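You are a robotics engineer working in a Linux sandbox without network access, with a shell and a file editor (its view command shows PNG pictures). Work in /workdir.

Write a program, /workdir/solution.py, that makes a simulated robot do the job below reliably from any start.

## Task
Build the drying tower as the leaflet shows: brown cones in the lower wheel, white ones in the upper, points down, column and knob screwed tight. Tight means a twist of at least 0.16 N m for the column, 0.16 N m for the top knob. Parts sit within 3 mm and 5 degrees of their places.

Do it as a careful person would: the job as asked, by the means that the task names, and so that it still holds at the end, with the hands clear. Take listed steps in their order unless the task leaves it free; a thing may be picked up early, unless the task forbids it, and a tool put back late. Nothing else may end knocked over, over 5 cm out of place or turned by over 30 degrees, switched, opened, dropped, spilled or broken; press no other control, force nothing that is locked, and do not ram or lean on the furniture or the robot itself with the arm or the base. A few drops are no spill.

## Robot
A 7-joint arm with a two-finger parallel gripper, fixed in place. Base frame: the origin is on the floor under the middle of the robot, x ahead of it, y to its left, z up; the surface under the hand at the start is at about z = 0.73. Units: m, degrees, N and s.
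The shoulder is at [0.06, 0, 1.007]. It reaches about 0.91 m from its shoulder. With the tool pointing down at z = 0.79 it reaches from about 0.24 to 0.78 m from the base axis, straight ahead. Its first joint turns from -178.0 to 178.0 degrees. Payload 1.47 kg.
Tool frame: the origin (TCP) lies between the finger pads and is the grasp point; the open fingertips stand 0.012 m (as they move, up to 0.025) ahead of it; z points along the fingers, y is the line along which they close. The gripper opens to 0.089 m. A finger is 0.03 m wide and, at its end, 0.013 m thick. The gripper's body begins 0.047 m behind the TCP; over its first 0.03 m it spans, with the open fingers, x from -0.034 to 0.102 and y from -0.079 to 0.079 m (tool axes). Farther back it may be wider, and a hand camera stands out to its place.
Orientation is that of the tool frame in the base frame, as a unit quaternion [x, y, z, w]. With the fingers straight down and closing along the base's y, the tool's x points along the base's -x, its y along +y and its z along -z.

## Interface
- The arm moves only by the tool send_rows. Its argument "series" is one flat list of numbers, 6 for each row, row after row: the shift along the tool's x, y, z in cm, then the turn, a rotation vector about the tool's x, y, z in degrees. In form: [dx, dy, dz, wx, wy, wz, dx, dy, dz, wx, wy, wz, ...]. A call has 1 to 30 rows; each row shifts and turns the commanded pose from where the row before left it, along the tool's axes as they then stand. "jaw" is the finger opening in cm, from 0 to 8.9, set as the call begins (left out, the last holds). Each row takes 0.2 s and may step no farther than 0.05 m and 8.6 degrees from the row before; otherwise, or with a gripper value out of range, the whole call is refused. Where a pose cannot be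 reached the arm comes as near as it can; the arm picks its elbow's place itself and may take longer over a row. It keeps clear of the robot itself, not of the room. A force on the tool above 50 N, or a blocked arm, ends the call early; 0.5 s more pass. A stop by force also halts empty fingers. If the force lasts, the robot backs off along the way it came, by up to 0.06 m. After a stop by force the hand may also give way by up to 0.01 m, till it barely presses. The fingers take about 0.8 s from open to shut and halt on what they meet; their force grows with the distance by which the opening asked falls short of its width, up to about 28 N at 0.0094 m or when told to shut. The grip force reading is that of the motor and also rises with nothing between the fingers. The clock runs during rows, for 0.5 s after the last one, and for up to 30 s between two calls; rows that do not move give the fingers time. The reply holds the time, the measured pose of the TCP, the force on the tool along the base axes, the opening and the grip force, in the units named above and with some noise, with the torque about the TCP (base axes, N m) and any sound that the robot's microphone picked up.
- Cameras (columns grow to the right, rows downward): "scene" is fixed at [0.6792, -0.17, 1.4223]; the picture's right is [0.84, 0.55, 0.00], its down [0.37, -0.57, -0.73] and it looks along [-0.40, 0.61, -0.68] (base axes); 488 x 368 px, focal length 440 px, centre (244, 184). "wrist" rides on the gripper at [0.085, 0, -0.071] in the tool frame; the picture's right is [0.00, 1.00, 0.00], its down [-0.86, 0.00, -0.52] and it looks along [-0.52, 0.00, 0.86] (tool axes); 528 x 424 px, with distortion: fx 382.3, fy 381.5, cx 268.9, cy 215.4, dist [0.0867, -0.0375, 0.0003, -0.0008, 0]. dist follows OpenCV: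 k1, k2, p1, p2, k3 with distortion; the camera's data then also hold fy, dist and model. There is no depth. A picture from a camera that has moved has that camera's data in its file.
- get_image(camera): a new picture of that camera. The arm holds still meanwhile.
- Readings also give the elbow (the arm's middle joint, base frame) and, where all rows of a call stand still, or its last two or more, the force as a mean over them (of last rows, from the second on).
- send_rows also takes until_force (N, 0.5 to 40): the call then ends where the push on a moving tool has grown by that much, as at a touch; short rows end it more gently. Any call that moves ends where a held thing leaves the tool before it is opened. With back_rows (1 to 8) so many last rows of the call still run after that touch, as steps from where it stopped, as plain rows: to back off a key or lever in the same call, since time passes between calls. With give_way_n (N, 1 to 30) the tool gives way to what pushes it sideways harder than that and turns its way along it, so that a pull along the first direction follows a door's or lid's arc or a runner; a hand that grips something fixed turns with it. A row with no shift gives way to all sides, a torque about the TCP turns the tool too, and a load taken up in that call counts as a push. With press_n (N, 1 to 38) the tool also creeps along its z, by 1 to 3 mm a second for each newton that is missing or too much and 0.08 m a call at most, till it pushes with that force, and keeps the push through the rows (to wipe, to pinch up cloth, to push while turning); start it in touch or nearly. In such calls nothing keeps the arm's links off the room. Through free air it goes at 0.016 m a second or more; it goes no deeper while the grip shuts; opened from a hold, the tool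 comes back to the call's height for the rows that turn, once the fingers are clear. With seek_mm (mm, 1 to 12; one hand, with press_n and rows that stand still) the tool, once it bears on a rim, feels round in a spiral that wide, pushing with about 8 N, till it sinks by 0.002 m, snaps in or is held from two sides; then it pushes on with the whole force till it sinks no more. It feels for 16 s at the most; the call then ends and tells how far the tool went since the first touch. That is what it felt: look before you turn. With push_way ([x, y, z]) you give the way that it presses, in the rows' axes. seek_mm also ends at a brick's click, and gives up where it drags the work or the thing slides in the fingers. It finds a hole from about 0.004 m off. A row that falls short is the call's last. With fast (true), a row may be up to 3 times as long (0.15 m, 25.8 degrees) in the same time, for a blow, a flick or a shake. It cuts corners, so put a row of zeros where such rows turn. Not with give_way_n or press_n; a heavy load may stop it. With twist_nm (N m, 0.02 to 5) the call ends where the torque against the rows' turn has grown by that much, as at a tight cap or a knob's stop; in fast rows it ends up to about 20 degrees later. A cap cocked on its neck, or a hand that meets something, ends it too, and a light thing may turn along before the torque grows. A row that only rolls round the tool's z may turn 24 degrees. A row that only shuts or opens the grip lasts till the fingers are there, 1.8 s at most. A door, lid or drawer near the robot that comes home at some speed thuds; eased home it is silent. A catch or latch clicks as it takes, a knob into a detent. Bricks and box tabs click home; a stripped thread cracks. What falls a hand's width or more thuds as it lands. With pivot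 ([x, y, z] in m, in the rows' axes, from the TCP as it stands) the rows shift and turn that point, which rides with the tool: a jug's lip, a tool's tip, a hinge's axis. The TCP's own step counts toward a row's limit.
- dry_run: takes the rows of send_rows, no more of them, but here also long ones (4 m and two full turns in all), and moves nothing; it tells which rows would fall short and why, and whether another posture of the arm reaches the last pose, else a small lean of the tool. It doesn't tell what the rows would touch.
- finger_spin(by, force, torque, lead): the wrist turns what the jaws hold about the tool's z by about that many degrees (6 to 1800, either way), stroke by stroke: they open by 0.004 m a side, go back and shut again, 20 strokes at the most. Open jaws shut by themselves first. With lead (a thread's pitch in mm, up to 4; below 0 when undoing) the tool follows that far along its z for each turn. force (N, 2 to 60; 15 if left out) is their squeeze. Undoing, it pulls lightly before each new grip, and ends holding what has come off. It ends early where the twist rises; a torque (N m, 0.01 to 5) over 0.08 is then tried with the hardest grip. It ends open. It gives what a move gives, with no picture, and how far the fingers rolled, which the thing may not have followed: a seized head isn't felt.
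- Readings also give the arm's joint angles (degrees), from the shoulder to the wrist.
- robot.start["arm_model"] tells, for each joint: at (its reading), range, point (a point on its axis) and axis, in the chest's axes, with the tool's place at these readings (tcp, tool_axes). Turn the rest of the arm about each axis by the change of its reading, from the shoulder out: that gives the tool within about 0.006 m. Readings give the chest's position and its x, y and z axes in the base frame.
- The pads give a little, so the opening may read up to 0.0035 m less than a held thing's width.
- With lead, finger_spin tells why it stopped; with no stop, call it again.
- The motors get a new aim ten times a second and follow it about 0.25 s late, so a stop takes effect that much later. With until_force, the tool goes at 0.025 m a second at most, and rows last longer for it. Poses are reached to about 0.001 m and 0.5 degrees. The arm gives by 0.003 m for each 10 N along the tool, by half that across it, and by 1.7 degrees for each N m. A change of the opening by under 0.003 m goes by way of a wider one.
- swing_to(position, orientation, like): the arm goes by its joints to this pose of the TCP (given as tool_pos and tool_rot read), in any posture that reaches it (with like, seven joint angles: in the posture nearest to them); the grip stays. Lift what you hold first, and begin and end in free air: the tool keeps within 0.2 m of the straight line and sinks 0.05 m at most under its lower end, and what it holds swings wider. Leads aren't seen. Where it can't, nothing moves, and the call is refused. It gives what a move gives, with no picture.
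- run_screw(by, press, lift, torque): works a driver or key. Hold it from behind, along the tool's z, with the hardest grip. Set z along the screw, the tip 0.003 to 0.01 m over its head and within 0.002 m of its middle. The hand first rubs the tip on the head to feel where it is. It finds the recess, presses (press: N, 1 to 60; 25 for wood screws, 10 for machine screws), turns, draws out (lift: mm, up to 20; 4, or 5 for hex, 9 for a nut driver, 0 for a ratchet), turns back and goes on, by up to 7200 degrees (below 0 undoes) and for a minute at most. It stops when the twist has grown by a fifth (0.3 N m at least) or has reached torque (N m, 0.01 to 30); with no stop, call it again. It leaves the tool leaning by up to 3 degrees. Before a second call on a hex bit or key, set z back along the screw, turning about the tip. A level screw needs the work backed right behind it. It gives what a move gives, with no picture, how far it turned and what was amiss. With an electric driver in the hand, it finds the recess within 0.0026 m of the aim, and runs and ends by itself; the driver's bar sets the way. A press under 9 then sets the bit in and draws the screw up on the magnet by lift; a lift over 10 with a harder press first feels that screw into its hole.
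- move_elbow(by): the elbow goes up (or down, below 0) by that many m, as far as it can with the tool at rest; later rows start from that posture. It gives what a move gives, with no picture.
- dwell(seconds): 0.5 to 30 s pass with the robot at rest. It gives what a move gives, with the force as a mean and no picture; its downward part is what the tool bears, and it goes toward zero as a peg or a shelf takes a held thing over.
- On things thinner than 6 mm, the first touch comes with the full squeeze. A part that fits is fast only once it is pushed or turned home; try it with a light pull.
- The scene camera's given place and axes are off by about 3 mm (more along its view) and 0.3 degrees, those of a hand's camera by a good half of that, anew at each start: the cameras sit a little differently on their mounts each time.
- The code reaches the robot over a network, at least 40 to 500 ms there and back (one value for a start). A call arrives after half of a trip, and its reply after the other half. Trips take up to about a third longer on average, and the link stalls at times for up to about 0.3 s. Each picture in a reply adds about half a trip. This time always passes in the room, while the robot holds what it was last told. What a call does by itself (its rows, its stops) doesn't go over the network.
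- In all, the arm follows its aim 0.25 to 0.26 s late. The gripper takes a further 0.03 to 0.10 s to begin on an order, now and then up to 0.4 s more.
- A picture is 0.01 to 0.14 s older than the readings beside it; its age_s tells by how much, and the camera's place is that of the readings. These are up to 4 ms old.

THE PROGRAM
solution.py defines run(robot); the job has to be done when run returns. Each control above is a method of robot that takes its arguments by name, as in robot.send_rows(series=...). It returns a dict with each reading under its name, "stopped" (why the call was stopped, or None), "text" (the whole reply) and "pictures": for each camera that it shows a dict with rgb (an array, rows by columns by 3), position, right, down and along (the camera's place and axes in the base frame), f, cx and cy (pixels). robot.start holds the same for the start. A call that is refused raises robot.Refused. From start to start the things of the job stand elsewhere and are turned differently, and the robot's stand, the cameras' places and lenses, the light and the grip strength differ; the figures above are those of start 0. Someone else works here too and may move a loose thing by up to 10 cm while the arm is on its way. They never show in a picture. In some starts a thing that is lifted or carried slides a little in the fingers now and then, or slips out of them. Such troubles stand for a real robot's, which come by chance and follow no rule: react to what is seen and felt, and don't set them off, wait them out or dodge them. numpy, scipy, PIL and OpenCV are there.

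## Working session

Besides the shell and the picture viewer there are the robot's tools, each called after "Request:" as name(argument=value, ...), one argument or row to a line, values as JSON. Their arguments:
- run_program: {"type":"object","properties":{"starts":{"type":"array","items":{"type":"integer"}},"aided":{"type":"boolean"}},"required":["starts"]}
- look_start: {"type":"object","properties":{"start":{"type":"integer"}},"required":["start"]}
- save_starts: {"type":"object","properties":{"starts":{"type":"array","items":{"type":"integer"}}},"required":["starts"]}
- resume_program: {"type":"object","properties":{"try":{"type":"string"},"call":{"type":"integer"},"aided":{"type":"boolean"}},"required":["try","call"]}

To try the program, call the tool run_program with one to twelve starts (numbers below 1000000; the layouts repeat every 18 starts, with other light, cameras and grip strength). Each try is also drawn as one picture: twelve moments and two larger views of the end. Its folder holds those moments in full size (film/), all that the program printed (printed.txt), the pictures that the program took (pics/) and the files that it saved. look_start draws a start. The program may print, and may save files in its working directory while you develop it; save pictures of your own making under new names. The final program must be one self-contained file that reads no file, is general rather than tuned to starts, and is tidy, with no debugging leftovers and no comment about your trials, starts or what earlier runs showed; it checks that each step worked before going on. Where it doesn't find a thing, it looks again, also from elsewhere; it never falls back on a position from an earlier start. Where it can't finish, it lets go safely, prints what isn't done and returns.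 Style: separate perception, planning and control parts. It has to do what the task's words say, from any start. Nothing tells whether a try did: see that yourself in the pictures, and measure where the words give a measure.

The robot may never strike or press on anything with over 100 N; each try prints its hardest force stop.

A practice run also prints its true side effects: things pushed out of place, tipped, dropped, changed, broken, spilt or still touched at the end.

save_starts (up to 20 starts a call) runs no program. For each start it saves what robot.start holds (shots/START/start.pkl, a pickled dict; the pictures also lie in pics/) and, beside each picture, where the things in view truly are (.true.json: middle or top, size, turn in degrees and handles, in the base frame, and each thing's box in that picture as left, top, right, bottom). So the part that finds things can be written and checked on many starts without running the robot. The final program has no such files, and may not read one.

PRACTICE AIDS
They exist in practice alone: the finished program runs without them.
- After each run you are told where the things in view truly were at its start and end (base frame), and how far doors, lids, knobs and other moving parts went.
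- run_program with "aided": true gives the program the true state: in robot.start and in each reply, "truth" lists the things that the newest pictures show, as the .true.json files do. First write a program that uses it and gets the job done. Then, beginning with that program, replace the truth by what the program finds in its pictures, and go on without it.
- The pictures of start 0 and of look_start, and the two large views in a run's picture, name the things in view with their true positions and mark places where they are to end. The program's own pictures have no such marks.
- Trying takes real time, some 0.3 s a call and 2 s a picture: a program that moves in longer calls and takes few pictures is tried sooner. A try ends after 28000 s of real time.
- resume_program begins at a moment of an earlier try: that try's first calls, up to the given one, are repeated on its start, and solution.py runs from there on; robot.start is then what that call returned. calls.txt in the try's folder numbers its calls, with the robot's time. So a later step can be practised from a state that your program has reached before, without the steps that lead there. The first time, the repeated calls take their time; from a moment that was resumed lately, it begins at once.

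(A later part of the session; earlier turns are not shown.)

```bash
cd /workdir; cat src/p2_see.py
```

```text
# ======================================================================================
# Perception
# ======================================================================================

class View:
    """One picture with its camera. The mount is the camera's offset from its given pose."""

    def __init__(self, picture, mount=np.zeros(6), tool=None, opening=None):
        self.image = cv2.GaussianBlur(np.asarray(picture["rgb"], np.float32), (0, 0), 0.7)
        self.focal = np.array([picture["f"], picture.get("fy", picture["f"])])
        self.centre = np.array([picture["cx"], picture["cy"]])
        self.distortion = picture.get("dist", [0.0] * 5)
        axes = np.column_stack([picture["right"], picture["down"], picture["along"]])
        self.given = Pose(np.array(picture["position"], float), Rotation.from_matrix(axes))
        self.tool = tool
        self.remount(mount)
        self.clear = np.zeros(self.image.shape[:2], np.float32)
        self.clear[3:-3, 3:-3] = 1
        if tool is not None:
            for box in finger_boxes(opening):
                corners = self.project(tool.apply(list(itertools.product(*box))))
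                hull = cv2.convexHull(np.round(corners).astype(np.int32))
                cv2.fillConvexPoly(self.clear, hull, 0)
                cv2.polylines(self.clear, [hull], True, 0, 7 if mount.any() else 25)

    def remount(self, mount):
        pose = self.given * Pose(mount[:3], Rotation.from_rotvec(mount[3:]))
        self.eye, self.axes = pose.position, pose.rotation.as_matrix()

    def project(self, points):
        local = (points - self.eye) @ self.axes
        depth = np.maximum(local[..., 2], 1e-3)
        x, y = local[..., 0] / depth, local[..., 1] / depth
        k1, k2, p1, p2, k3 = self.distortion
        r2 = np.minimum(x * x + y * y, 1.5)
        gain = 1 + r2 * (k1 + r2 * (k2 + r2 * k3))
        bent = np.stack([x * gain + 2 * p1 * x * y + p2 * (r2 + 2 * x * x),
                         y * gain + 2 * p2 * x * y + p1 * (r2 + 2 * y * y)], axis=-1)
        return bent * self.focal + self.centre


def sample(image, pixels):
    """Values of an image at pixel positions (any shape, ending in 2); zero outside it."""
    pixels = np.clip(pixels, -1e4, 1e4).astype(np.float32)
    grid = pixels.reshape(len(pixels), -1, 2)
    return cv2.remap(image, grid, None, cv2.INTER_LINEAR).reshape(pixels.shape[:-1] + image.shape[2:])


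def in_sight(view, points, bodies):
    """Which points neither the fingers nor any of the bodies hide."""
    free = sample(view.clear, view.project(points)) > 0.99
    rays = unit(view.eye - points)
    along = points[:, None] + rays[:, None] * np.arange(0.002, 0.2, 0.003)[:, None]
    for body in bodies:
        middle = body.point(body.shape.height / 2) - points
        near = np.linalg.norm(np.cross(middle, rays), axis=1) < np.hypot(body.shape.radius, body.shape.height / 2)
        near &= free
        if near.any():
            free[near] = body.distance(along[near]).min(axis=1) > -0.0002
    return free


class Outline:
    """The visible edges of a body in one view, with the picture's contrast across each."""

    STEP = 0.5

    def __init__(self, view, body, others, reach):
        self.view = view
        local, tangents = body.shape.edges(body.pose.inverse().apply(view.eye))
        points = body.pose.apply(local)
        keep = in_sight(view, points, [body, *others])
        self.local, points = local[keep], points[keep]
        self.pixels = view.project(points)
        self.offsets = np.arange(-reach - 1, reach + 1.01, self.STEP)
        if not keep.any():
            self.normals, self.contrast = self.pixels, np.zeros((0, len(self.offsets)))
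            return
        along = unit(view.project(points + 1e-4 * body.pose.rotation.apply(tangents[keep])) - self.pixels)
        self.normals = along[:, ::-1] * [1, -1]
        line = self.pixels[:, None] + self.normals[:, None] * self.offsets[:, None]
        colours = sum(sample(view.image, line + k * along[:, None]) for k in (-1, 0, 1)) / 3
        slope = np.linalg.norm(np.gradient(colours, self.STEP, axis=1), axis=2)
        self.contrast = slope / (colours.mean(axis=(1, 2))[:, None] + 30) * (sample(view.clear, line) > 0.99)

    def moved(self, pose):
        """How far each edge point moves across its edge, in pixels, if the body has this pose."""
        return ((self.view.project(pose.apply(self.local)) - self.pixels) * self.normals).sum(axis=1)

    def agreement(self, moves):
        """Summed contrast for each column of edge movements."""
        scaled = self.contrast / (self.contrast.max(axis=1, keepdims=True) + 0.04)
        index = np.round((moves - self.offsets[0]) / self.STEP).astype(int)
        return np.take_along_axis(scaled, np.clip(index, 0, len(self.offsets) - 1), axis=1).sum(axis=0)

    def peaks(self):
        """Offset of the likeliest edge from each point, and how much that edge counts."""
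        left, middle, right = self.contrast[:, :-2], self.contrast[:, 1:-1], self.contrast[:, 2:]
        nearness = np.exp(-(self.offsets[1:-1] / self.offsets[-1]) ** 2)
        merit = middle * nearness * (middle > left) * (middle >= right) * (left > 0) * (right > 0)
        rows, best = np.arange(len(merit)), merit.argmax(axis=1)
        a, b, c = left[rows, best], middle[rows, best], right[rows, best]
        offset = self.offsets[1:-1][best] + self.STEP * np.clip((c - a) / (4 * b - 2 * a - 2 * c + 1e-9), -1, 1)
        return offset, (merit[rows, best] > 0) * b ** 2 / (b ** 2 + 0.04 ** 2)


def nudged(pose, change, pivot):
    """The pose shifted by change[:3] and turned by the rotation vector change[3:] about the pivot."""
    turn = Rotation.from_rotvec(change[3:])
    return Pose(pivot + turn.apply(pose.position - pivot) + change[:3], turn * pose.rotation)


SLIDE = np.diag([0.01, 0.01, 0, 0, 0, 0])[:2]
SLIDE_AND_SPIN = np.diag([0.01, 0.01, 0, 0, 0, 0.3])[[0, 1, 5]]
ANY_WAY = np.diag([0.01, 0.01, 0.01, 0.2, 0.2, 0.2])


def search(views, body, ways, extent, others=(), pivot=None, reach=24):
    """The best match of the body's edges on a grid of changes: each way, times -extent to extent."""
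    pivot = body.position if pivot is None else pivot
    grid = np.array(list(itertools.product(np.linspace(-extent, extent, 41), repeat=len(ways))))
    total = np.zeros(len(grid))
    for view in views:
        outline = Outline(view, body, others, reach)
        if len(outline.local):
            rates = np.column_stack([outline.moved(nudged(body.pose, 0.01 * way, pivot)) / 0.01 for way in ways])
            total += outline.agreement(rates @ grid.T)
    best = grid[np.argmax(total - 1e-3 * np.abs(grid).sum(axis=1))]
    return replace(body, pose=nudged(body.pose, best @ ways, pivot))


def fit(views, body, ways, others=(), pivot=None, reaches=(4, 3, 2, 2)):
    """Fits the body to the edges near its outline. Each way is a change of pose of likely size.

    Returns the fitted body and the share of its visible edges that the pictures confirm.
    """
    pivot = body.position if pivot is None else pivot
    start, amounts, share = body.pose, np.zeros(len(ways)), 0.0
    for reach in reaches:
        outlines = [o for o in (Outline(v, body, others, reach) for v in views) if len(o.local)]
        if sum(len(o.local) for o in outlines) < 12:
            return body, 0.0
        offsets, weights = map(np.concatenate, zip(*(o.peaks() for o in outlines)))
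        trials = [nudged(start, (amounts + 0.01 * e) @ ways, pivot) for e in np.eye(len(ways))]
        rates = np.column_stack([np.concatenate([o.moved(p) for o in outlines]) / 0.01 for p in trials])
        step = np.zeros(len(ways))
        for _ in range(6):
            trust = weights / (1 + ((rates @ step - offsets) / (0.35 * reach)) ** 2) ** 2
            step = np.linalg.solve(rates.T @ (trust[:, None] * rates) + np.eye(len(ways)),
                                   rates.T @ (trust * offsets) - amounts)
        amounts += step
        body = replace(body, pose=nudged(start, amounts @ ways, pivot))
        share = float(np.mean(weights * (np.abs(rates @ step - offsets) < 1.0)))
    return body, share


def calibrate(sightings):
    """The hand camera's offset from its given pose, from views of upright bodies on the table.

    Each sighting is a body and the views that show it. Returns None if too few edges were found.
    """
    marks = []
    for number, (body, views) in enumerate(sightings):
        for view in views:
            single = search([view], body, SLIDE, 0.8)
            single, share = fit([view], single, ANY_WAY[[0, 1, 2, 5]])
            outline = Outline(view, single, (), 2)
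            if share > 0.35 and len(outline.local) > 60:
                offsets, weights = outline.peaks()
                marks.append((number, view, single.pose.rotation.apply(outline.local), outline.normals,
                              outline.pixels + outline.normals * offsets[:, None], np.sqrt(weights)))
    if len(marks) < 4:
        return None
    scale = np.array([0.003] * 3 + [0.004] * 3)

    def misfit(values):
        errors = [values[:6]]
        for number, view, points, normals, pixels, weights in marks:
            view.remount(values[:6] * scale)
            place = sightings[number][0].position + 0.003 * np.append(values[6 + 2 * number:][:2], 0)
            errors.append(((view.project(points + place) - pixels) * normals).sum(axis=1) * weights)
        return np.concatenate(errors)

    return least_squares(misfit, np.zeros(6 + 2 * len(sightings)), loss="soft_l1", f_scale=0.5).x[:6] * scale
```

```bash
cd /workdir; cat src/p3_map.py
```

```text
def tints(view):
    """Redness, blueness and lightness of each pixel, as logarithms."""
    red, green, blue = np.moveaxis(np.log(view.image + 4), 2, 0)
    return red - green, blue - green, (red + green + blue) / 3


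def table_tint(views):
    """Redness and blueness of the bare table: the commonest warm tint in the pictures."""
    red, blue, light = np.concatenate([np.reshape(tints(v), (3, -1))[:, ::7] for v in views], axis=1)
    warm = (red - blue > 0.15) & (light > np.median(light) - 0.2)
    tint = np.median(red[warm]), np.median(blue[warm])
    for _ in range(3):
        near = warm & (np.hypot(red - tint[0], blue - tint[1]) < 0.1)
        tint = np.median(red[near]), np.median(blue[near])
    return tint


def above(value, limit, softness):
    return np.clip(0.5 + (value - limit) / (2 * softness), 0, 1)


def disc_kernel(radius):
    return cv2.getStructuringElement(cv2.MORPH_ELLIPSE, (2 * int(np.clip(radius, 1, 80)) + 1,) * 2)


def broad(mask, radius, rim):
    """The parts of a mask that can hold a disc of this radius, with a rim around them; in pixels."""
    core = cv2.distanceTransform(mask.astype(np.uint8), cv2.DIST_L2, 5) > radius
    return cv2.distanceTransform((~core).astype(np.uint8), cv2.DIST_L2, 5) < radius + rim


def local_mean(value, weight, default, size=91):
    """The weighted mean around each pixel; it tends to the default where there is little weight."""
    return (cv2.blur(value * weight, (size, size)) + 0.05 * default) / (cv2.blur(weight, (size, size)) + 0.05)


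@functools.lru_cache(maxsize=8)
def materials(view, tint):
    """How much each pixel looks like each material, judged against the table around it."""
    red, blue, light = tints(view)
    glare = (view.image[..., 0] > 248) & (view.image[..., 2] < view.image[..., 1] - 12)
    glare &= broad(glare, 7, 10)
    red, blue = (red - tint[0]) * ~glare, (blue - tint[1]) * ~glare
    wooden = above(-np.hypot(red / 0.08, blue / 0.1), -1.2, 0.3) * view.clear
    light = light - np.average(light, weights=wooden + 1e-3)
    for size in (301, 151, 91):
        light = light - local_mean(light, wooden, 0.0, size)
        wooden *= above(light, -0.25, 0.1)
    wooden *= ~glare
    red, blue = (value - np.clip(local_mean(value, wooden, 0.0), -0.05, 0.05) * ~glare for value in (red, blue))
    wooden = above(-np.hypot(red / 0.08, blue / 0.1), -1, 0.3)
    colourless = above(red, -0.27, 0.04) * above(-blue, -0.48, 0.05)
    neutral = above(blue - red, 0.17, 0.07) * colourless
    found = {
        "table": wooden * above(light, -0.75, 0.15),
        "blue": above(blue, 0.5, 0.06),
        "green": above(-red, 0.25, 0.04) * above(-blue, -0.3, 0.06),
        "black": neutral * above(-light, 0.62, 0.15),
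        "pale": neutral * above(light, -0.62, 0.15),
        "white": above(blue - red, 0.1, 0.06) * colourless,
        "dark wood": above(red, 0.02, 0.03) * above(-light, 0.4, 0.1),
        "brown": above(red - blue + 0.25 * np.clip(light, -0.8, 0), 0.19, 0.05),
    }
    return {name: (value * view.clear).astype(np.float32) for name, value in found.items()}


class TableMap:
    """Several views of the table, merged on a level grid around the robot."""

    CELL, SPAN, VIEW_SPAN = 0.003, 0.95, 0.45

    def __init__(self, views, tint):
        self.views = views
        self.materials = [materials(view, tint) for view in views]
        eyes = np.array([view.eye[:2] for view in views])
        low = np.maximum(eyes.min(axis=0) - self.VIEW_SPAN, SHOULDER - self.SPAN)
        high = np.minimum(eyes.max(axis=0) + self.VIEW_SPAN, SHOULDER + self.SPAN)
        self.cells = np.stack(np.meshgrid(*(np.arange(a, b, self.CELL) for a, b in zip(low, high))), axis=-1)
        self.pixels = {}

    def index(self, points):
        """Row and column of the cells under these points."""
        cell = np.round((points[..., :2] - self.cells[0, 0]) / self.CELL).astype(int)
        cell = np.clip(cell, 0, np.array(self.cells.shape[1::-1]) - 1)
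        return cell[..., 1], cell[..., 0]

    def layers(self, material, height):
        """For each view: the material and the visibility on a plane this high over the table."""
        if height not in self.pixels:
            plane = np.dstack([self.cells, np.full(self.cells.shape[:2], TABLE + height)])
            self.pixels[height] = [view.project(plane).astype(np.float32) for view in self.views]
        return [(sample(found[material], pixels), sample(view.clear, pixels))
                for view, found, pixels in zip(self.views, self.materials, self.pixels[height])]

    def share(self, material, height, kernel):
        """The material's share under the kernel at each cell; it fades where little was seen."""
        amount, seen = np.sum(self.layers(material, height), axis=0)
        kernel = kernel.astype(np.float32) / kernel.sum()
        return cv2.filter2D(amount, -1, kernel) / np.maximum(cv2.filter2D(seen, -1, kernel), 0.7)

    def stencil(self, radius):
        ticks = np.arange(-int(radius / self.CELL), int(radius / self.CELL) + 1) * self.CELL
        return np.meshgrid(ticks, ticks)

    def ring(self, material, height, inner, outer):
        distance = np.hypot(*self.stencil(outer))
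        return self.share(material, height, (distance >= inner) & (distance <= outer))

    def peaks(self, score, least, apart):
        """Places on the table where the score peaks, the best first."""
        score, places = score.copy(), []
        while score.max() > least and len(places) < 8:
            row, column = np.unravel_index(score.argmax(), score.shape)
            places.append((at_height(self.cells[row, column], TABLE), float(score.max())))
            cv2.circle(score, (int(column), int(row)), int(apart / self.CELL), 0, -1)
        return places

    def candidates(self, shape, lift=0.0):
        """Places where the colours suggest that this part stands upright; a wheel may be lifted."""
        if shape is FOOT:
            score = self.ring("green", 0.01, 0.025, 0.07) - self.ring("green", 0.01, 0.073, 0.085)
        elif shape is WHEEL:
            score = self.ring("blue", lift + DISC, 0.022, 0.06) - self.ring("blue", lift + DISC, 0.066, 0.075)
        elif shape is KNOB:
            score = self.ring("black", 0.015, 0, 0.015) * self.ring("table", 0.0, 0.027, 0.04) ** 2
        else:
            metal = self.ring("pale", 0.062, 0, 0.012) + self.ring("pale", 0.1, 0, 0.005)
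            score = metal / 2 * self.ring("table", 0.062, 0.022, 0.04) ** 2
        return self.peaks(score, 0.2, max(shape.radius, 0.02))

    def block(self):
        """The pose in which the carrying block best covers the dark wood, and how well."""
        wood, seen = np.sum(self.layers("dark wood", BLOCK.height), axis=0)
        rough = self.ring("dark wood", BLOCK.height, 0, 0.07) * self.ring("table", 0.0, 0.11, 0.14)
        best = (None, 0.0)
        x, y = self.stencil(BLOCK.radius + 0.02)
        for place, _ in self.peaks(rough, 0.1, 0.12):
            row, column = self.index(place)
            size = len(x) // 2 + 25
            window = np.s_[max(row - size, 0):row + size, max(column - size, 0):column + size]
            for yaw in range(0, 180, 3):
                along, across = (np.abs(x * h[0] + y * h[1]) for h in (heading(yaw), heading(yaw + 90)))
                beyond = np.maximum(along - BLOCK.half[0], across - BLOCK.half[1])
                kernel = (beyond < 0) * 1.0 - ((beyond > 0.003) & (beyond < 0.02))
                score = cv2.filter2D((wood / np.maximum(seen, 1))[window], -1, kernel / (beyond < 0).sum())
                if score.max() > best[1]:
                    cell = self.cells[window][np.unravel_index(score.argmax(), score.shape)]
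                    best = (Pose(at_height(cell, TABLE), about_z(yaw)), float(score.max()))
        return best

    def bare(self):
        """The cells where some view shows the table, and the cells that any view shows."""
        table, seen = np.max(self.layers("table", 0.0), axis=0)
        return cv2.medianBlur((table > 0.5).astype(np.uint8), 5) > 0, seen > 0.5


def colour_share(views, tint, cone, others):
    """How much of the cone's visible flank has its colour."""
    values = []
    for view in views:
        points = cone.pose.apply(np.outer(np.linspace(0.1, 0.85, 16) * cone.shape.height, UP))
        points = points[in_sight(view, points, others)]
        if len(points):
            values += list(sample(materials(view, tint)["brown" if cone.shape is BROWN else "white"], view.project(points)))
    return float(np.mean(values)) if len(values) >= 4 else 0.0


def spin_to_holes(views, wheel, others=()):
    """The wheel turned so that its holes, open or filled, match the spots of other colour in the pictures."""
    trials = [wheel.spun(angle) for angle in range(0, int(HOLE_STEP), 3)]
    middles = np.array([trial.pose.apply(WHEEL_HOLES) for trial in trials]).reshape(-1, 3)
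    oddness, count = np.zeros(len(trials)), np.zeros(len(trials))
    for view in views:
        seen = in_sight(view, middles, others).reshape(len(trials), -1)
        colours = np.log(sample(view.image, view.project(middles)) + 4).reshape(*seen.shape, 3)
        if seen.any():
            change = colours - np.median(colours[seen], axis=0)
            oddness += (np.minimum(np.maximum(-change.mean(axis=-1), change[..., 0] - change[..., 2]), 0.6) * seen).sum(axis=1)
            count += seen.sum(axis=1)
    return trials[int(np.argmax(oddness / (count + 1)))]


def ends_swapped(views, knob, others):
    """Whether the knob's bore, a dark spot amid one end, shows where this pose has its top."""
    darkness = []
    for height in (-0.0005, KNOB.height + 0.0005):
        points = knob.pose.apply(np.vstack([circle(0.0015, height, 6), circle(0.007, height, 6)]))
        lights = [np.log(sample(view.image, view.project(points)).sum(axis=1) + 12) for view in views
                  if in_sight(view, points, [knob, *others]).all()]
        darkness.append(np.mean([np.median(light[6:]) - light[:6].mean() for light in lights] or [0.2]))
    return darkness[1] > darkness[0]


def slide_along(views, body, others):
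    """The body moved along its axis to where the views confirm most of its edges."""
    trials = [Body(body.shape, body.pose.shifted(body.pose.axis * body.shape.height * share))
              for share in np.linspace(-0.4, 0.4, 23)]
    return max(trials, key=lambda trial: fit(views, trial, SLIDE * 0.05, others, reaches=(2,))[1])


def locate(views, body, others=(), extent=0.8):
    """Finds a body near its pose. Returns it and the share of its edges that were confirmed."""
    body = search(views, body, SLIDE, extent, others)
    if body.shape is WHEEL:
        body = spin_to_holes(views, fit(views, body, SLIDE, others)[0], others)
    body, share = fit(views, body, SLIDE_AND_SPIN if body.shape in (WHEEL, BLOCK) else SLIDE, others)
    upside_down = body.shape is KNOB and body.pose.lean < 4 and ends_swapped(views, body, others)
    return body, 0.0 if upside_down else share


def besides(bodies, body):
    return [other for other in bodies if other is not body]


def follow_tower(views, tower, others, extent=0.4):
    """The tower as the views show it near its last place, and the share of its top's edges confirmed."""
    others = [*others, *(body for body in tower.bodies if body not in tower.top)]
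    top = Body(Group(tower.top), tower.disc.pose)
    trials = [search(views, top, ways, size, others) for ways, size in ((SLIDE_AND_SPIN[2:], 0.6), (SLIDE, extent))]
    top, share = max((fit(views, trial, SLIDE_AND_SPIN, others) for trial in trials), key=lambda result: result[1])
    if tower.disc.shape is WHEEL:
        spun = spin_to_holes(views, top, others)
        if abs(wrap(spun.pose.yaw - top.pose.yaw, HOLE_STEP)) > 3:
            rival = max((fit(views, spun.spun(k * HOLE_STEP), SLIDE_AND_SPIN, others)
                         for k in range(5 if tower.cones else 1)), key=lambda result: result[1])
            top, share = rival if rival[1] > share + 0.02 else (top, share)
        tower = tower.turned(tower.level, top.pose.yaw)
    if level_distance(top.position, tower.position) > 0.0015:
        tower = replace(tower, position=at_height(top.position, TABLE))
    return tower, share


def held_pose(view, held, others):
    """The held body as the picture shows it in the tool frame, and the share of its edges confirmed."""
    across, closing, along = view.tool.rotation.as_matrix().T
    body, pad = Body(held.shape, view.tool * held.pose), view.tool.apply(0.017 * UP)
    still = np.zeros(3)
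    body = search([view], body, np.array([[*along * 0.008, *still]]), 1.0, others)
    ways = [[*across * 0.0001, *still], [*along * 0.003, *still], [*still, *closing * 0.003]]
    if held.pose.lean < 165:
        ways += [[*body.pose.axis * 0.002, *still], [*still, *closing * 0.03]]
    if held.shape is WHEEL:
        ways.append([*np.cross(body.pose.axis * 0.1, pad - body.position), *body.pose.axis * 0.1])
    body, share = fit([view], body, np.array(ways), others, pad)
    return Body(held.shape, view.tool.inverse() * body.pose), share


def seated_pose(views, body, others):
    """A mounted body as the views show it: it may ride high or lean."""
    body = search(views, body, ANY_WAY[[2]], 1.2, others)
    return fit(views, body, ANY_WAY[2:5] * 0.3, others)


def find_upright(table, shape, count, others):
    """Up to so many parts of this shape that stand on the table clear of the others, surest first."""
    found = []
    for place, colour in table.candidates(shape) if count else []:
        if all(other.distance(place + 0.002 * UP) > shape.radius - 0.008 for other in others):
            body, edges = locate(table.views, Body(shape, Pose(place)), others)
            if colour * edges > 0.2:
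                found.append((colour * edges, body))
    best = []
    for _, body in sorted(found, key=lambda item: -item[0]):
        if all(level_distance(body.position, other.position) > 1.5 * shape.radius for other in best):
            best.append(body)
    return best[:count]


def find_cones(views, tint, poses, others):
    """The cones that stand in any of these poses, the surest first."""
    found = []
    for pose in poses:
        around = [*others, *(Body(WHITE, other) for other in poses if other is not pose)]
        share, shape = max(((colour_share(views, tint, Body(shape, pose), around), shape) for shape in CONES),
                           key=lambda option: option[0])
        found.append((share, Body(shape, pose)))
    return [cone for share, cone in sorted(found, key=lambda option: -option[0]) if share > 0.45]


def find_tower(table, tower):
    """The tower, at its last place or elsewhere on the table; None if it is not found."""
    lift = tower.disc.position[2] - TABLE if tower else 0.0
    trials = [replace(tower, position=place) if tower else Tower(place)
              for place, _ in table.candidates(tower.disc.shape if tower else FOOT, lift)[:3]]
    best = (0.3, None)
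    for trial in [tower] * bool(tower) + trials:
        trial, share = follow_tower(table.views, trial, [], 0.8)
        if share > best[0] + 0.1:
            best = (share, trial)
    return best[1]


MATERIALS = {WHEEL: "blue", COLUMN: "pale", KNOB: "black", BROWN: "brown", WHITE: "pale"}


def depth_map(view, bodies):
    """For each pixel, the distance to the nearest of the bodies; far where there is none."""
    depth = np.full(view.clear.shape, 9.0, np.float32)
    for body in bodies:
        points = body.pose.apply(body.shape.skin)
        points = points[sample(np.ones_like(depth), view.project(points)) > 0.99]
        if len(points):
            distances, own = np.linalg.norm(points - view.eye, axis=1), np.full_like(depth, 9.0)
            np.minimum.at(own, tuple(view.project(points).astype(int).T[::-1]), distances)
            depth = np.minimum(depth, cv2.erode(own, disc_kernel(0.005 * view.focal[0] / np.median(distances))))
    return depth


class Cloud:
    """The evidence for a part's material in each cell of the space around a place.

    A view speaks for a cell or against it, unless a known body hides the cell
    or the material shows there anyway: on a known body, or on something too large.
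    """

    HEIGHT = 0.23

    def __init__(self, views, tint, shape, bodies, place, span, cell):
        self.shape, self.cell = shape, cell
        self.corner = at_height(place - span, TABLE - cell / 2)
        ticks = [np.arange(0, size, cell) for size in (2 * span, 2 * span, self.HEIGHT)]
        self.cells = self.corner + np.stack(np.meshgrid(*ticks, indexing="ij"), axis=-1)
        flat = self.cells.reshape(len(ticks[0]), -1, 3).astype(np.float32)
        alike = [body for body in bodies if MATERIALS.get(body.shape) == MATERIALS[shape]]
        votes, voters = np.zeros((2, *flat.shape[:2]))
        for view in views:
            found, pixels, depths = materials(view, tint), view.project(flat), depth_map(view, bodies)
            size = (shape.radius + 0.005) * view.focal[0] / np.linalg.norm(view.eye - place)
            foreign = broad((cv2.blur(found["table"], (3, 3)) < 0.5) & (depths > 5), 1.2 * size, 0.5 * size)
            telling = view.clear * (depth_map(view, alike) > 5) * ~foreign
            seen = sample(telling, pixels) * (np.linalg.norm(flat - view.eye, axis=-1) < sample(depths, pixels) + 0.006)
            votes += seen * (sample(found[MATERIALS[shape]], pixels) - 0.6) / 0.4
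            voters += seen
        self.evidence = (votes / (voters + 1)).reshape(self.cells.shape[:3])
        self.gaps = self.cells[..., 2] - TABLE
        for body in bodies:
            low, high = (self.index(body.middle + k * (body.shape.radius + 0.05)) for k in (-1, 1))
            box = tuple(slice(a, b + 1) for a, b in zip(low, high))
            self.gaps[box] = np.minimum(self.gaps[box], body.distance(self.cells[box]))
        self.evidence[self.gaps < 0] = -1
        self.evidence[self.gaps > max(shape.height, 2 * shape.radius)] = -1

    def index(self, points):
        cell = np.round((points - self.corner) / self.cell).astype(int)
        return tuple(np.moveaxis(np.clip(cell, 0, np.array(self.cells.shape[:3]) - 1), -1, 0))

    def support(self, middles, axes, doubt=1.0):
        """The mean evidence inside the part, less if it hovers, for poses given by its middle and its axis.

        The doubt is the weight of the evidence against it.
        """
        skin = self.shape.skin[::len(self.shape.skin) // 50 + 1]
        core = (skin - self.shape.height / 2 * UP) * [0.7, 0.7, 0.9]
        across = unit(np.cross(axes, [0.6, 0.8, 1e-3]))
        cells = self.index(middles[..., None, :] + core @ np.stack([across, np.cross(axes, across), axes], axis=-2))
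        evidence, hovering = self.evidence[cells], np.maximum(self.gaps[cells].min(axis=-1) - 0.008, 0)
        return np.maximum(evidence, doubt * evidence).mean(axis=-1) - 20 * doubt * hovering

    def guesses(self, count):
        """Unlike poses in which the part holds the most evidence, each with that evidence; the best first."""
        dice = np.random.default_rng(0)
        smooth = gaussian_filter(np.maximum(self.evidence, 0), self.shape.radius / self.cell / 2)
        tops = smooth == maximum_filter(smooth, 3)
        middles = np.repeat(self.cells[tops][np.argsort(-smooth[tops])[:70]], 3, axis=0)
        choices = unit(dice.normal(size=(len(middles), 300, 3)))
        rows = np.arange(len(middles))
        axes = choices[rows, self.support(middles[:, None], choices, 0.0).argmax(axis=1)]
        for size, doubt in zip(np.geomspace(1.0, 0.1, 16), np.linspace(0, 1, 16) ** 2):
            steps = dice.normal(size=(len(rows), 40, 7)) * size * (np.arange(40) > 0)[:, None]
            trial_middles = (middles[:, None] + steps[..., :1] * axes[:, None] * self.shape.height / 4
                             + 0.003 * steps[..., 1:4])
            trial_axes = unit(axes[:, None] + 0.12 * steps[..., 4:])
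            values = self.support(trial_middles, trial_axes, doubt)
            middles, axes = (trials[rows, values.argmax(axis=1)] for trials in (trial_middles, trial_axes))
        found = []
        for value, middle, axis in sorted(zip(values.max(axis=1), middles, axes), key=lambda item: -item[0]):
            if all(np.linalg.norm(middle - other.middle) > 0.02 or abs(axis @ other.pose.axis) < 0.97
                   for _, other in found):
                found.append((float(value), Body.along(self.shape, middle, axis)))
        return found[:count]


def settled(body):
    """The body set straight if it nearly stands on an end, and on the table if it nearly touches it."""
    if not 4 < body.pose.lean < 176:
        turn = np.cross(body.pose.axis, np.sign(body.pose.axis[2]) * UP)
        body = Body(body.shape, nudged(body.pose, np.append(np.zeros(3), turn), body.middle))
    gap = body.pose.apply(body.shape.skin)[:, 2].min() - TABLE
    return Body(body.shape, body.pose.shifted(-gap * UP)) if gap < 0.0035 else body


def find_fallen(views, tint, shape, bodies, place):
    """The part near this place in any pose, from close views, and how sure that is."""
    best = (None, 0.0)
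    for evidence, guess in Cloud(views, tint, shape, bodies, place, 0.11, 0.0025).guesses(5):
        axes = [guess.pose.axis, -guess.pose.axis]
        if shape is KNOB:
            axes = [UP, *(heading(angle) for angle in range(0, 180, 30))]
        for axis in axes if evidence > 0.1 else []:
            body, _ = fit(views, Body.along(shape, guess.middle, axis), ANY_WAY * 0.5, bodies, guess.middle, (6, 4))
            if shape.height > 4 * shape.radius:
                body = slide_along(views, body, bodies)
            if shape is KNOB and ends_swapped(views, body, bodies):
                body = body.flipped()
            if shape is WHEEL:
                body = spin_to_holes(views, body, bodies)
            body, edges = fit(views, body, ANY_WAY * 0.5, bodies, body.middle)
            if edges > best[1]:
                best = (settled(body), edges)
    return best


class Surroundings:
    """What the table map tells beyond the known bodies: free room, the front edge, tall things."""

    TALL, LEAN = 0.28, 0.35

    def __init__(self, table, bodies):
        self.table = table
        bare, seen = table.bare()
        floor = np.dstack([table.cells, np.full(bare.shape, TABLE + 0.008)])
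        known = np.zeros_like(bare)
        for body in bodies:
            near = np.abs(table.cells - body.position[:2]).max(axis=-1) < body.shape.radius + 0.01
            known[near] |= body.distance(floor[near]) < 0.008
        self.room = cv2.distanceTransform((bare | known).astype(np.uint8), cv2.DIST_L2, 5) * table.CELL
        unknown = cv2.morphologyEx((seen & ~bare & ~known).astype(np.uint8), cv2.MORPH_OPEN, np.ones((11, 11)))
        radii = np.arange(0.15, table.SPAN, 0.01)
        rays = at_height(SHOULDER, TABLE) + circle(1.0, 0.0, 480)[:, None] * radii[:, None]
        inside = np.all((rays[..., :2] > table.cells[0, 0]) & (rays[..., :2] < table.cells[-1, -1]), axis=-1)
        past_edge = np.cumsum((bare | known)[table.index(rays)] & inside, axis=1) > 2
        tall = past_edge & inside & (unknown[table.index(rays)] > 0)
        points = []
        for height in np.arange(0.0, self.TALL, 0.02):
            solid = (tall & np.roll(tall, int(height * self.LEAN / 0.01), axis=1)).astype(np.uint8)
            points.append(rays[solid > cv2.erode(solid, np.ones((3, 3)))] + height * UP)
        self.tall = np.vstack(points)

    def room_at(self, points):
        """How far the table reaches around these points, apart from the known bodies on it."""
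        return self.room[self.table.index(points)]


class Scene:
    """What is known of the table: the tower, the loose parts, the block and the surroundings."""

    def __init__(self):
        self.tower, self.loose, self.tint, self.surroundings = None, [], None, None

    @property
    def bodies(self):
        return (self.tower.bodies if self.tower else []) + self.loose

    @property
    def missing(self):
        """The shapes of the parts that are neither mounted nor found, in the leaflet's order."""
        shapes = [step.shape for step in STEPS[self.tower.done if self.tower else 0:]]
        for body in self.loose:
            if body.shape in shapes:
                shapes.remove(body.shape)
        return shapes

    @property
    def slots(self):
        return [block.pose * Pose(slot) for block in self.loose if block.shape is BLOCK for slot in BLOCK_SLOTS]

    def add(self, body):
        """Takes note of a part that is still missing; a cone that stands in a slot gets that slot's pose."""
        for slot in self.slots if body.shape in CONES and body.pose.lean < 10 else []:
            if level_distance(slot.position, body.position) < 0.005 and body.position[2] < slot.position[2] + 0.012:
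                body = Body(body.shape, slot)
        if body.shape in self.missing and all(other.distance(body.middle) > 0 for other in self.loose):
            self.loose.append(body)

    def follow_block(self, table):
        """Finds the carrying block, and moves the cones in its slots along with it. Returns block and cones."""
        pose, score = table.block()
        slots = self.slots
        kept = [body for body in self.loose if body.shape is BLOCK]
        kept += [body for body in self.loose if any(np.allclose(slot.position, body.position, atol=0.004) for slot in slots)]
        if score < 0.4:
            return kept
        block, _ = locate(table.views, Body(BLOCK, pose))
        if not kept:
            self.loose.append(block)
            return [block]
        shift = block.spun(180 * (abs(wrap(block.pose.yaw - kept[0].pose.yaw)) > 90)).pose * kept[0].pose.inverse()
        for body in kept:
            body.pose = shift * body.pose
        return kept

    def survey(self, views, untouched):
        """Updates the scene from views from above, and tells whether they show the tower.

        Parts that are still where they were are kept. While the kit is untouched, all parts stand upright.
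        """
        self.tint = table_tint(views)
        table = TableMap(views, self.tint)
        tower = find_tower(table, self.tower)
        self.tower = tower or self.tower
        kept = self.follow_block(table)
        for body in [body for body in self.loose if body not in kept]:
            seen, share = locate(views, body, besides(self.bodies, body), 0.4)
            if share > 0.4:
                kept.append(seen)
        self.loose = kept
        if untouched:
            for cone in find_cones(views, self.tint, self.slots, kept[:1]):
                self.add(cone)
            for shape in (WHEEL, KNOB, COLUMN):
                for body in find_upright(table, shape, self.missing.count(shape), self.bodies):
                    self.add(body)
        self.surroundings = Surroundings(table, self.bodies)
        return bool(tower)
```

```bash
cd /workdir; cat src/p4_plan.py
```

```text
# ======================================================================================
# Planning
# ======================================================================================

SHOULDER_HEIGHT, ARM_LENGTH = 1.007, 0.637


@dataclass(frozen=True)
class Aim:
    """A tool pose with the fingers closing along a level line.

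    The roll is the bearing of the camera's side, counted from straight outward.
    The pitch swings the fingers from straight down toward that side.
    """

    position: np.ndarray
    roll: float = 0.0
    pitch: float = 0.0

    @staticmethod
    def of(pose):
        side = bearing(pose.rotation.apply([0.0, 1.0, 0.0])) + 90
        pitch = np.degrees(np.arctan2(pose.axis @ heading(side), -pose.axis[2]))
        return Aim(pose.position, wrap(side - azimuth(pose.position)), float(pitch))

    @staticmethod
    def facing(side, pitch, point, place):
        """The aim with the camera toward this bearing that puts a point of the tool frame on a place."""
        position = place - Aim(place, side - azimuth(place), pitch).pose.rotation.apply(point)
        return Aim(position, wrap(side - azimuth(position)), pitch)

    @property
    def side(self):
        return azimuth(self.position) + self.roll

    @property
    def pose(self):
        return Pose(self.position, Rotation.from_euler("ZYX", [self.side, -self.pitch, 180], degrees=True))

    def shifted(self, offset):
        """The same orientation in the room at another place."""
        position = self.position + offset
        return Aim(position, self.roll + wrap(azimuth(self.position) - azimuth(position)), self.pitch)

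    def backed(self, distance):
        return self.shifted(-distance * self.pose.axis)

    def raised(self, height):
        return self.shifted(height * UP)

    @property
    def wrist(self):
        """Where the arm's wrist is, counted from the shoulder."""
        axis = self.pose.axis
        flange = self.position - 0.247 * axis - at_height(SHOULDER, SHOULDER_HEIGHT)
        return flange - 0.076 * unit(flange - (flange @ axis) * axis)

    @property
    def reachable(self):
        return (np.linalg.norm(self.wrist) <= ARM_LENGTH and np.hypot(*self.wrist[:2]) > 0.13
                and reach_of(self.position) > 0.2 and abs(self.roll) <= 160)

    def pulled_in(self):
        """The aim, moved level toward the shoulder as far as the arm's length demands."""
        aim = self
        for _ in range(4):
            excess = np.linalg.norm(aim.wrist) - ARM_LENGTH
            if excess > 0:
                aim = aim.shifted(-1.1 * excess * unit(at_height(aim.wrist, 0.0)))
        return aim

    def toward(self, other, share):
        return Aim(self.position + share * (other.position - self.position),
                   self.roll + share * (other.roll - self.roll), self.pitch + share * (other.pitch - self.pitch))

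    def line_to(self, other, step, turn=7.5):
        """Aims on the straight way to the other, no farther apart than the step and the turn."""
        length = np.linalg.norm(other.position - self.position)
        swept = abs(other.roll - self.roll) + np.degrees(length / min(reach_of(self.position), reach_of(other.position)))
        count = max(int(np.ceil(max(length / step, np.hypot(swept, other.pitch - self.pitch) / turn))), 1)
        return [self.toward(other, (k + 1) / count) for k in range(count)]


@dataclass(frozen=True)
class Handle:
    """How a part is held, and from how far it is looked at before."""

    heights: tuple      # places on its axis where it may be gripped, the best first
    depth: float        # how far the fingertips reach past that place when it stands
    wide: float         # opening on the way in and out
    squeeze: float      # by how much the opening that is asked for falls short of its width
    standoff: float


CONE_HANDLE = Handle((0.073, 0.06, 0.047, 0.032, 0.018), 0.008, 0.023, 0.0035, 0.09)
HANDLES = {WHEEL: Handle((0.034,), 0.007, 0.05, 0.032, 0.12),
           COLUMN: Handle((0.055, 0.04, 0.025), 0.008, 0.045, 0.024, 0.12),
           KNOB: Handle((0.013,), 0.006, 0.048, 0.029, 0.12),
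           BROWN: CONE_HANDLE,
           WHITE: CONE_HANDLE}


@dataclass(frozen=True)
class Seat:
    """A place for a part. The part meets it this much higher and slides down from there."""

    pose: Pose
    entry: float = 0.0
    keyed: bool = False     # whether a wheel's holes have to point as the pose says


@dataclass(frozen=True)
class Grasp:
    """Where the fingers take a part, how wide it is there, and the shift that frees it."""

    aim: Aim
    width: float
    way_out: np.ndarray


def sides(pose, step=15):
    """Bearings of the camera's side that keep the pose's axis between the fingers, with its lean that way."""
    if not 4 < pose.lean < 176:
        return [(azimuth(pose.position) + roll, 180.0 * (pose.lean > 90)) for roll in range(-150, 151, step)]
    return [(bearing(pose.axis), pose.lean), (bearing(pose.axis) + 180, -pose.lean)]


def pad_point(pitch, depth, width):
    """The middle of the level line across the finger pad that lies this far over the pad's lowest corner."""
    sine, cosine = max(abs(np.sin(np.radians(pitch))), 1e-6), np.cos(np.radians(pitch))
    across = (np.clip((depth - 0.02 * cosine) / sine, 0, 0.03) + min(depth / sine, 0.03)) / 2
    return [np.sign(pitch) * (across - 0.015), 0.0, fingertip(width) - (depth - across * sine) / cosine]


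def holds(body):
    """The ways to take a body: the cost of the pitch and of the place on the body, the aim and the width."""
    handle = HANDLES[body.shape]
    upright = body.pose.lean < 4
    for rank, height in enumerate(handle.heights[:1] if upright else handle.heights):
        width = 2 * float(np.interp(height + 0.004, *body.shape.profile.T))
        depth = handle.depth if abs(body.pose.axis[2]) > 0.8 else width / 2 - 0.0018
        for side, lean in sides(body.pose):
            in_line = [] if upright or abs(lean) > 40 else [-lean]
            for pitch in [*in_line, *range(-40, 81, 10)]:
                if body.shape is not WHEEL or abs(pitch + lean) < 35:
                    aim = Aim.facing(side, pitch, pad_point(pitch, depth, width), body.point(height))
                    yield abs(pitch) / 15 + rank / 2, aim, width


def placing(held, pose, side, lean=0.0):
    """The aim, with the camera toward this side, that brings a held body to a pose's place and lean."""
    slant = np.degrees(np.arctan2(held.pose.axis[0], -held.pose.axis[2]))
    return Aim.facing(side, wrap(slant - lean), held.position, pose.position)


def placings(held, seat):
    """The ways to bring a held body to a seat."""
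    if not seat.keyed:
        return [placing(held, seat.pose, side, lean) for side, lean in sides(seat.pose, 10)]
    first = seat.pose.yaw - (placing(held, seat.pose, 0.0).pose * held.pose).yaw
    return [placing(held, seat.pose, first + k * HOLE_STEP) for k in range(5)]


@functools.lru_cache(maxsize=32)
def hand_skin(opening):
    """Points on the faces of the hand's boxes."""
    points = []
    for box in hand_boxes(opening):
        grid = np.stack(np.meshgrid(*(np.linspace(a, b, int(abs(b - a) / 0.012) + 2) for a, b in box)), axis=-1)
        points.append(grid[np.isclose(grid[..., None], box).any(axis=(-1, -2))])
    return np.vstack(points)


class Planner:
    """Chooses grasps, placings and ways that keep the hand clear of what is on the table."""

    MARGIN = 0.015

    def __init__(self, bodies, surroundings):
        self.bodies, self.surroundings, self.table = bodies, surroundings, surroundings.table
        self.solid = np.vstack([np.empty((0, 3)), *(body.pose.apply(body.shape.skin) for body in bodies)])
        self.skyline = self.relief(self.solid, 0.004)

    def without(self, *bodies):
        return Planner([body for body in self.bodies if body not in bodies], self.surroundings)

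    def relief(self, points, margin):
        """A map of the highest point within the margin around each cell of the table."""
        heights = np.full(self.table.cells.shape[:2], TABLE, np.float32)
        np.maximum.at(heights, self.table.index(points), points[:, 2])
        return cv2.dilate(heights, disc_kernel(margin / self.table.CELL + 0.5))

    def sunk(self, relief, aim, opening, held=None):
        """By how much the hand, the forearm or the held body lies under a relief; below zero if over it."""
        points = [hand_skin(round(opening, 3)), *([held.pose.apply(held.shape.skin)] if held else [])]
        forearm = at_height(SHOULDER, SHOULDER_HEIGHT - 0.055) + np.outer(np.linspace(0.5, 1, 25), aim.wrist)
        points = np.vstack([aim.pose.apply(np.vstack(points)), forearm])
        return float((relief[self.table.index(points)] - points[:, 2]).max())

    @staticmethod
    def gaps(points, aim, opening):
        """Distance of the points from each piece of the hand and from the forearm."""
        pose, boxes = aim.pose, np.array(hand_boxes(opening))
        points = points[(points[:, 2] > pose.position[2] - 0.09)
                        & (np.abs(points[:, :2] - pose.position[:2]).max(axis=1) < 0.35)]
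        points = np.vstack([points, pose.position - UP])
        local = (points - pose.position) @ pose.rotation.as_matrix()
        beyond = np.maximum(boxes.min(axis=2)[..., None] - local.T, local.T - boxes.max(axis=2)[..., None])
        wrist, points = aim.wrist, points - at_height(SHOULDER, SHOULDER_HEIGHT)
        along = np.clip(points @ wrist / (wrist @ wrist), 0, 1)
        return np.append(box_distance(beyond.swapaxes(0, 1)).min(axis=1),
                         np.linalg.norm(points - np.outer(along, wrist), axis=1).min() - 0.055)

    def crowding(self, aim, opening):
        """A cost that grows as the hand nears things; infinite where it would touch a known one."""
        over_table = aim.pose.apply(hand_skin(round(opening, 3)))[:, 2].min() - TABLE
        gaps = np.append(self.gaps(self.solid, aim, opening), over_table) if over_table > 0.0007 else np.zeros(1)
        if gaps.min() < 0.0007:
            return np.inf
        doubtful = self.gaps(self.surroundings.tall, aim, opening).min()
        return np.exp(-gaps / 0.005).sum() + 2 * np.exp(-max(doubtful, -0.03) / self.MARGIN)

    def passage(self, aim, shift, opening, held=None):
        """The crowding on the straight way from the aim; infinite unless there is open sky at its end."""
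        if self.sunk(self.skyline, aim.shifted(shift), opening, held) > 0 or not aim.shifted(shift / 3).reachable:
            return np.inf
        count = int(np.linalg.norm(shift) / 0.02) + 1
        return max(self.crowding(aim.shifted(shift * (k + 1) / count), opening) for k in range(count))

    def way_out(self, aim, width, held):
        """The cheapest shift that frees a gripped body, with its cost: upward, or else out from under something."""
        for height in (0.03, 0.06):
            cost = self.passage(aim, height * UP, width, held)
            if cost < np.inf:
                return cost / 2, height * UP
        best, body = (np.inf, None), Body(held.shape, aim.pose * held.pose)
        for shift in (0.06 * heading(aim.side + turn) + 0.01 * UP for turn in range(0, 360, 45)):
            if all(body.distance(self.solid - shift * share).min() > -0.002 for share in np.linspace(0.15, 1, 7)):
                best = min(best, (1 + self.passage(aim, shift, width, held), shift), key=lambda option: option[0])
        return best

    @staticmethod
    def twist(aim, roll):
        """The cost of a wrist that is rolled far, or far from where it was."""
        return abs(aim.roll) * (0.002 + abs(aim.pitch) / 4000) + abs(aim.roll - roll) * 0.001

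    def best_placing(self, held, seats, roll):
        """The cheapest placing of a held body on any of the seats: cost, aim and seat."""
        wide, best = HANDLES[held.shape].wide, (np.inf, None, None)
        options = [(self.twist(aim, roll) + abs(aim.pitch) / 30, aim, seat)
                   for seat in seats for aim in placings(held, seat) if -62 < aim.pitch < 75]
        for cost, aim, seat in sorted(options, key=lambda option: option[0]):
            rise = (seat.entry + self.MARGIN) * UP
            if cost < best[0] and aim.reachable and aim.shifted(rise).reachable:
                cost += self.crowding(aim, wide)
                if cost < best[0]:
                    cost += max(self.passage(aim, shift, wide) for shift in (rise, -0.045 * aim.pose.axis)) / 2
                if cost < best[0]:
                    best = (cost, aim, seat)
        return best

    def grasps(self, body, roll, wanted):
        """The wanted grasps of a body that the hand can get into and out of, with their costs, roughly cheapest first."""
        handle, rest = HANDLES[body.shape], self.without(body)
        options = [(cost + self.twist(aim, roll), aim, width) for cost, aim, width in holds(body)]
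        for cost, aim, width in sorted(options, key=lambda option: option[0]):
            held = Body(body.shape, aim.pose.inverse() * body.pose)
            if aim.reachable and wanted(cost, held):
                cost += self.crowding(aim, handle.wide)
                if wanted(cost, held):
                    cost += self.passage(aim, -handle.standoff * aim.pose.axis, handle.wide) / 2
                if wanted(cost, held):
                    extra, shift = rest.way_out(aim, width, held)
                    if wanted(cost + extra, held):
                        yield cost + extra, Grasp(aim, width, shift), held

    def best_grasp(self, body, seats, roll, straight=False):
        """The cheapest grasp from which the body can go to one of the seats, or None.

        A straight grasp has the body's axis along the tool's, as screwing needs it.
        """
        rest, best, onward = self.without(body), (np.inf, None), {}

        def kind(held):
            return tuple(np.round(np.append(held.position * 300, held.pose.axis * 10)))

        def wanted(cost, held):
            return cost + onward.get(kind(held), 0.0) < best[0] and not (straight and held.pose.lean < 177)

        for cost, grasp, held in self.grasps(body, roll, wanted):
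            if kind(held) not in onward:
                onward[kind(held)] = rest.best_placing(held, seats, grasp.aim.roll)[0]
            if wanted(cost, held):
                best = (cost + onward[kind(held)], grasp)
        return best[1]

    def route(self, start, goal, opening, held=None):
        """A clear way as three legs: up, across and down. A part is carried low, and over bare table."""
        relief = np.maximum(self.relief(self.solid, self.MARGIN), self.relief(self.surroundings.tall, 0.01))
        relief += self.MARGIN if held else 2 * self.MARGIN
        vias = [[]]
        if level_distance(start.position, goal.position) > 0.05:
            vias += [[start.position + length * heading(angle)]
                     for length in (0.07, 0.14) for angle in range(0, 360, 30)]
        ways = [self.contour(start, goal, via, relief, opening, held)
                for via in vias if all(reach_of(place) > 0.28 for place in via)]
        clutter = cv2.blur((self.skyline > TABLE) + 3.0 * (self.surroundings.room == 0), (41, 41))

        def cost(way):
            places = np.array([(aim.pose * held.pose if held else aim).position for aim in (start, *way, goal)])
            exposure = 15 * (places[:, 2] - TABLE) + 8 * clutter[self.table.index(places)] * bool(held)
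            return np.linalg.norm(np.diff(places, axis=0), axis=1) @ (1 + (exposure[1:] + exposure[:-1]) / 2)

        way = min(ways, key=cost)
        return [[aim.pulled_in() for aim in start.line_to(start.raised(way[0].position[2] - start.position[2]), 0.035)],
                way[:0:-2][::-1],
                [aim.pulled_in() for aim in goal.raised(way[-1].position[2] - goal.position[2]).line_to(goal, 0.035)]]

    def contour(self, start, goal, vias, relief, opening, held):
        """Aims from over the start to over the goal that stay above the relief, with one rise and one fall."""
        corners = np.array([at_height(place, 0.0) for place in (start.position, *vias, goal.position)])
        marks = np.append(0, np.cumsum(np.linalg.norm(np.diff(corners, axis=0), axis=1) + 1e-6))
        turn = np.hypot(goal.roll - start.roll, goal.pitch - start.pitch)
        along = np.linspace(0, marks[-1], int(max(marks[-1] / 0.013, turn / 3.5)) + 2)
        level = [replace(start.toward(goal, mark / marks[-1]), position=np.array([np.interp(mark, marks, x) for x in corners.T]))
                 for mark in along]
        heights = np.full(len(level), min(start.position[2], goal.position[2]))
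        heights[[0, -1]] = start.position[2], goal.position[2]
        for _ in range(2):
            way = [aim.raised(height).pulled_in() for aim, height in zip(level, heights)]
            heights += np.maximum([self.sunk(relief, aim, opening, held) for aim in way], 0)
            heights = np.minimum(np.maximum.accumulate(heights), np.maximum.accumulate(heights[::-1])[::-1])
            heights = (heights - 1.3 * np.abs(along - along[:, None])).max(axis=1)
        return [aim.raised(height).pulled_in() for aim, height in zip(level, heights)]

    def free_spots(self, radius, near, count=6):
        """Bare places well within reach that have this much room around them, the nearest first."""
        spots = np.array([at_height(SHOULDER, TABLE) + reach * heading(azimuth(near) + turn)
                          for reach in np.arange(0.34, 0.65, 0.03) for turn in range(-90, 91, 4)])
        room = self.surroundings.room_at(spots)
        for body in self.bodies:
            room = np.minimum(room, body.distance(spots + 0.008 * UP))
        merit = np.minimum(room - radius, 0.06) * 6 - np.linalg.norm(spots - near, axis=1)
        chosen = []
        for k in np.argsort(-merit):
            if room[k] > radius and all(level_distance(spots[k], spot) > 0.05 for spot in chosen):
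                chosen.append(spots[k])
        return chosen[:count]
```

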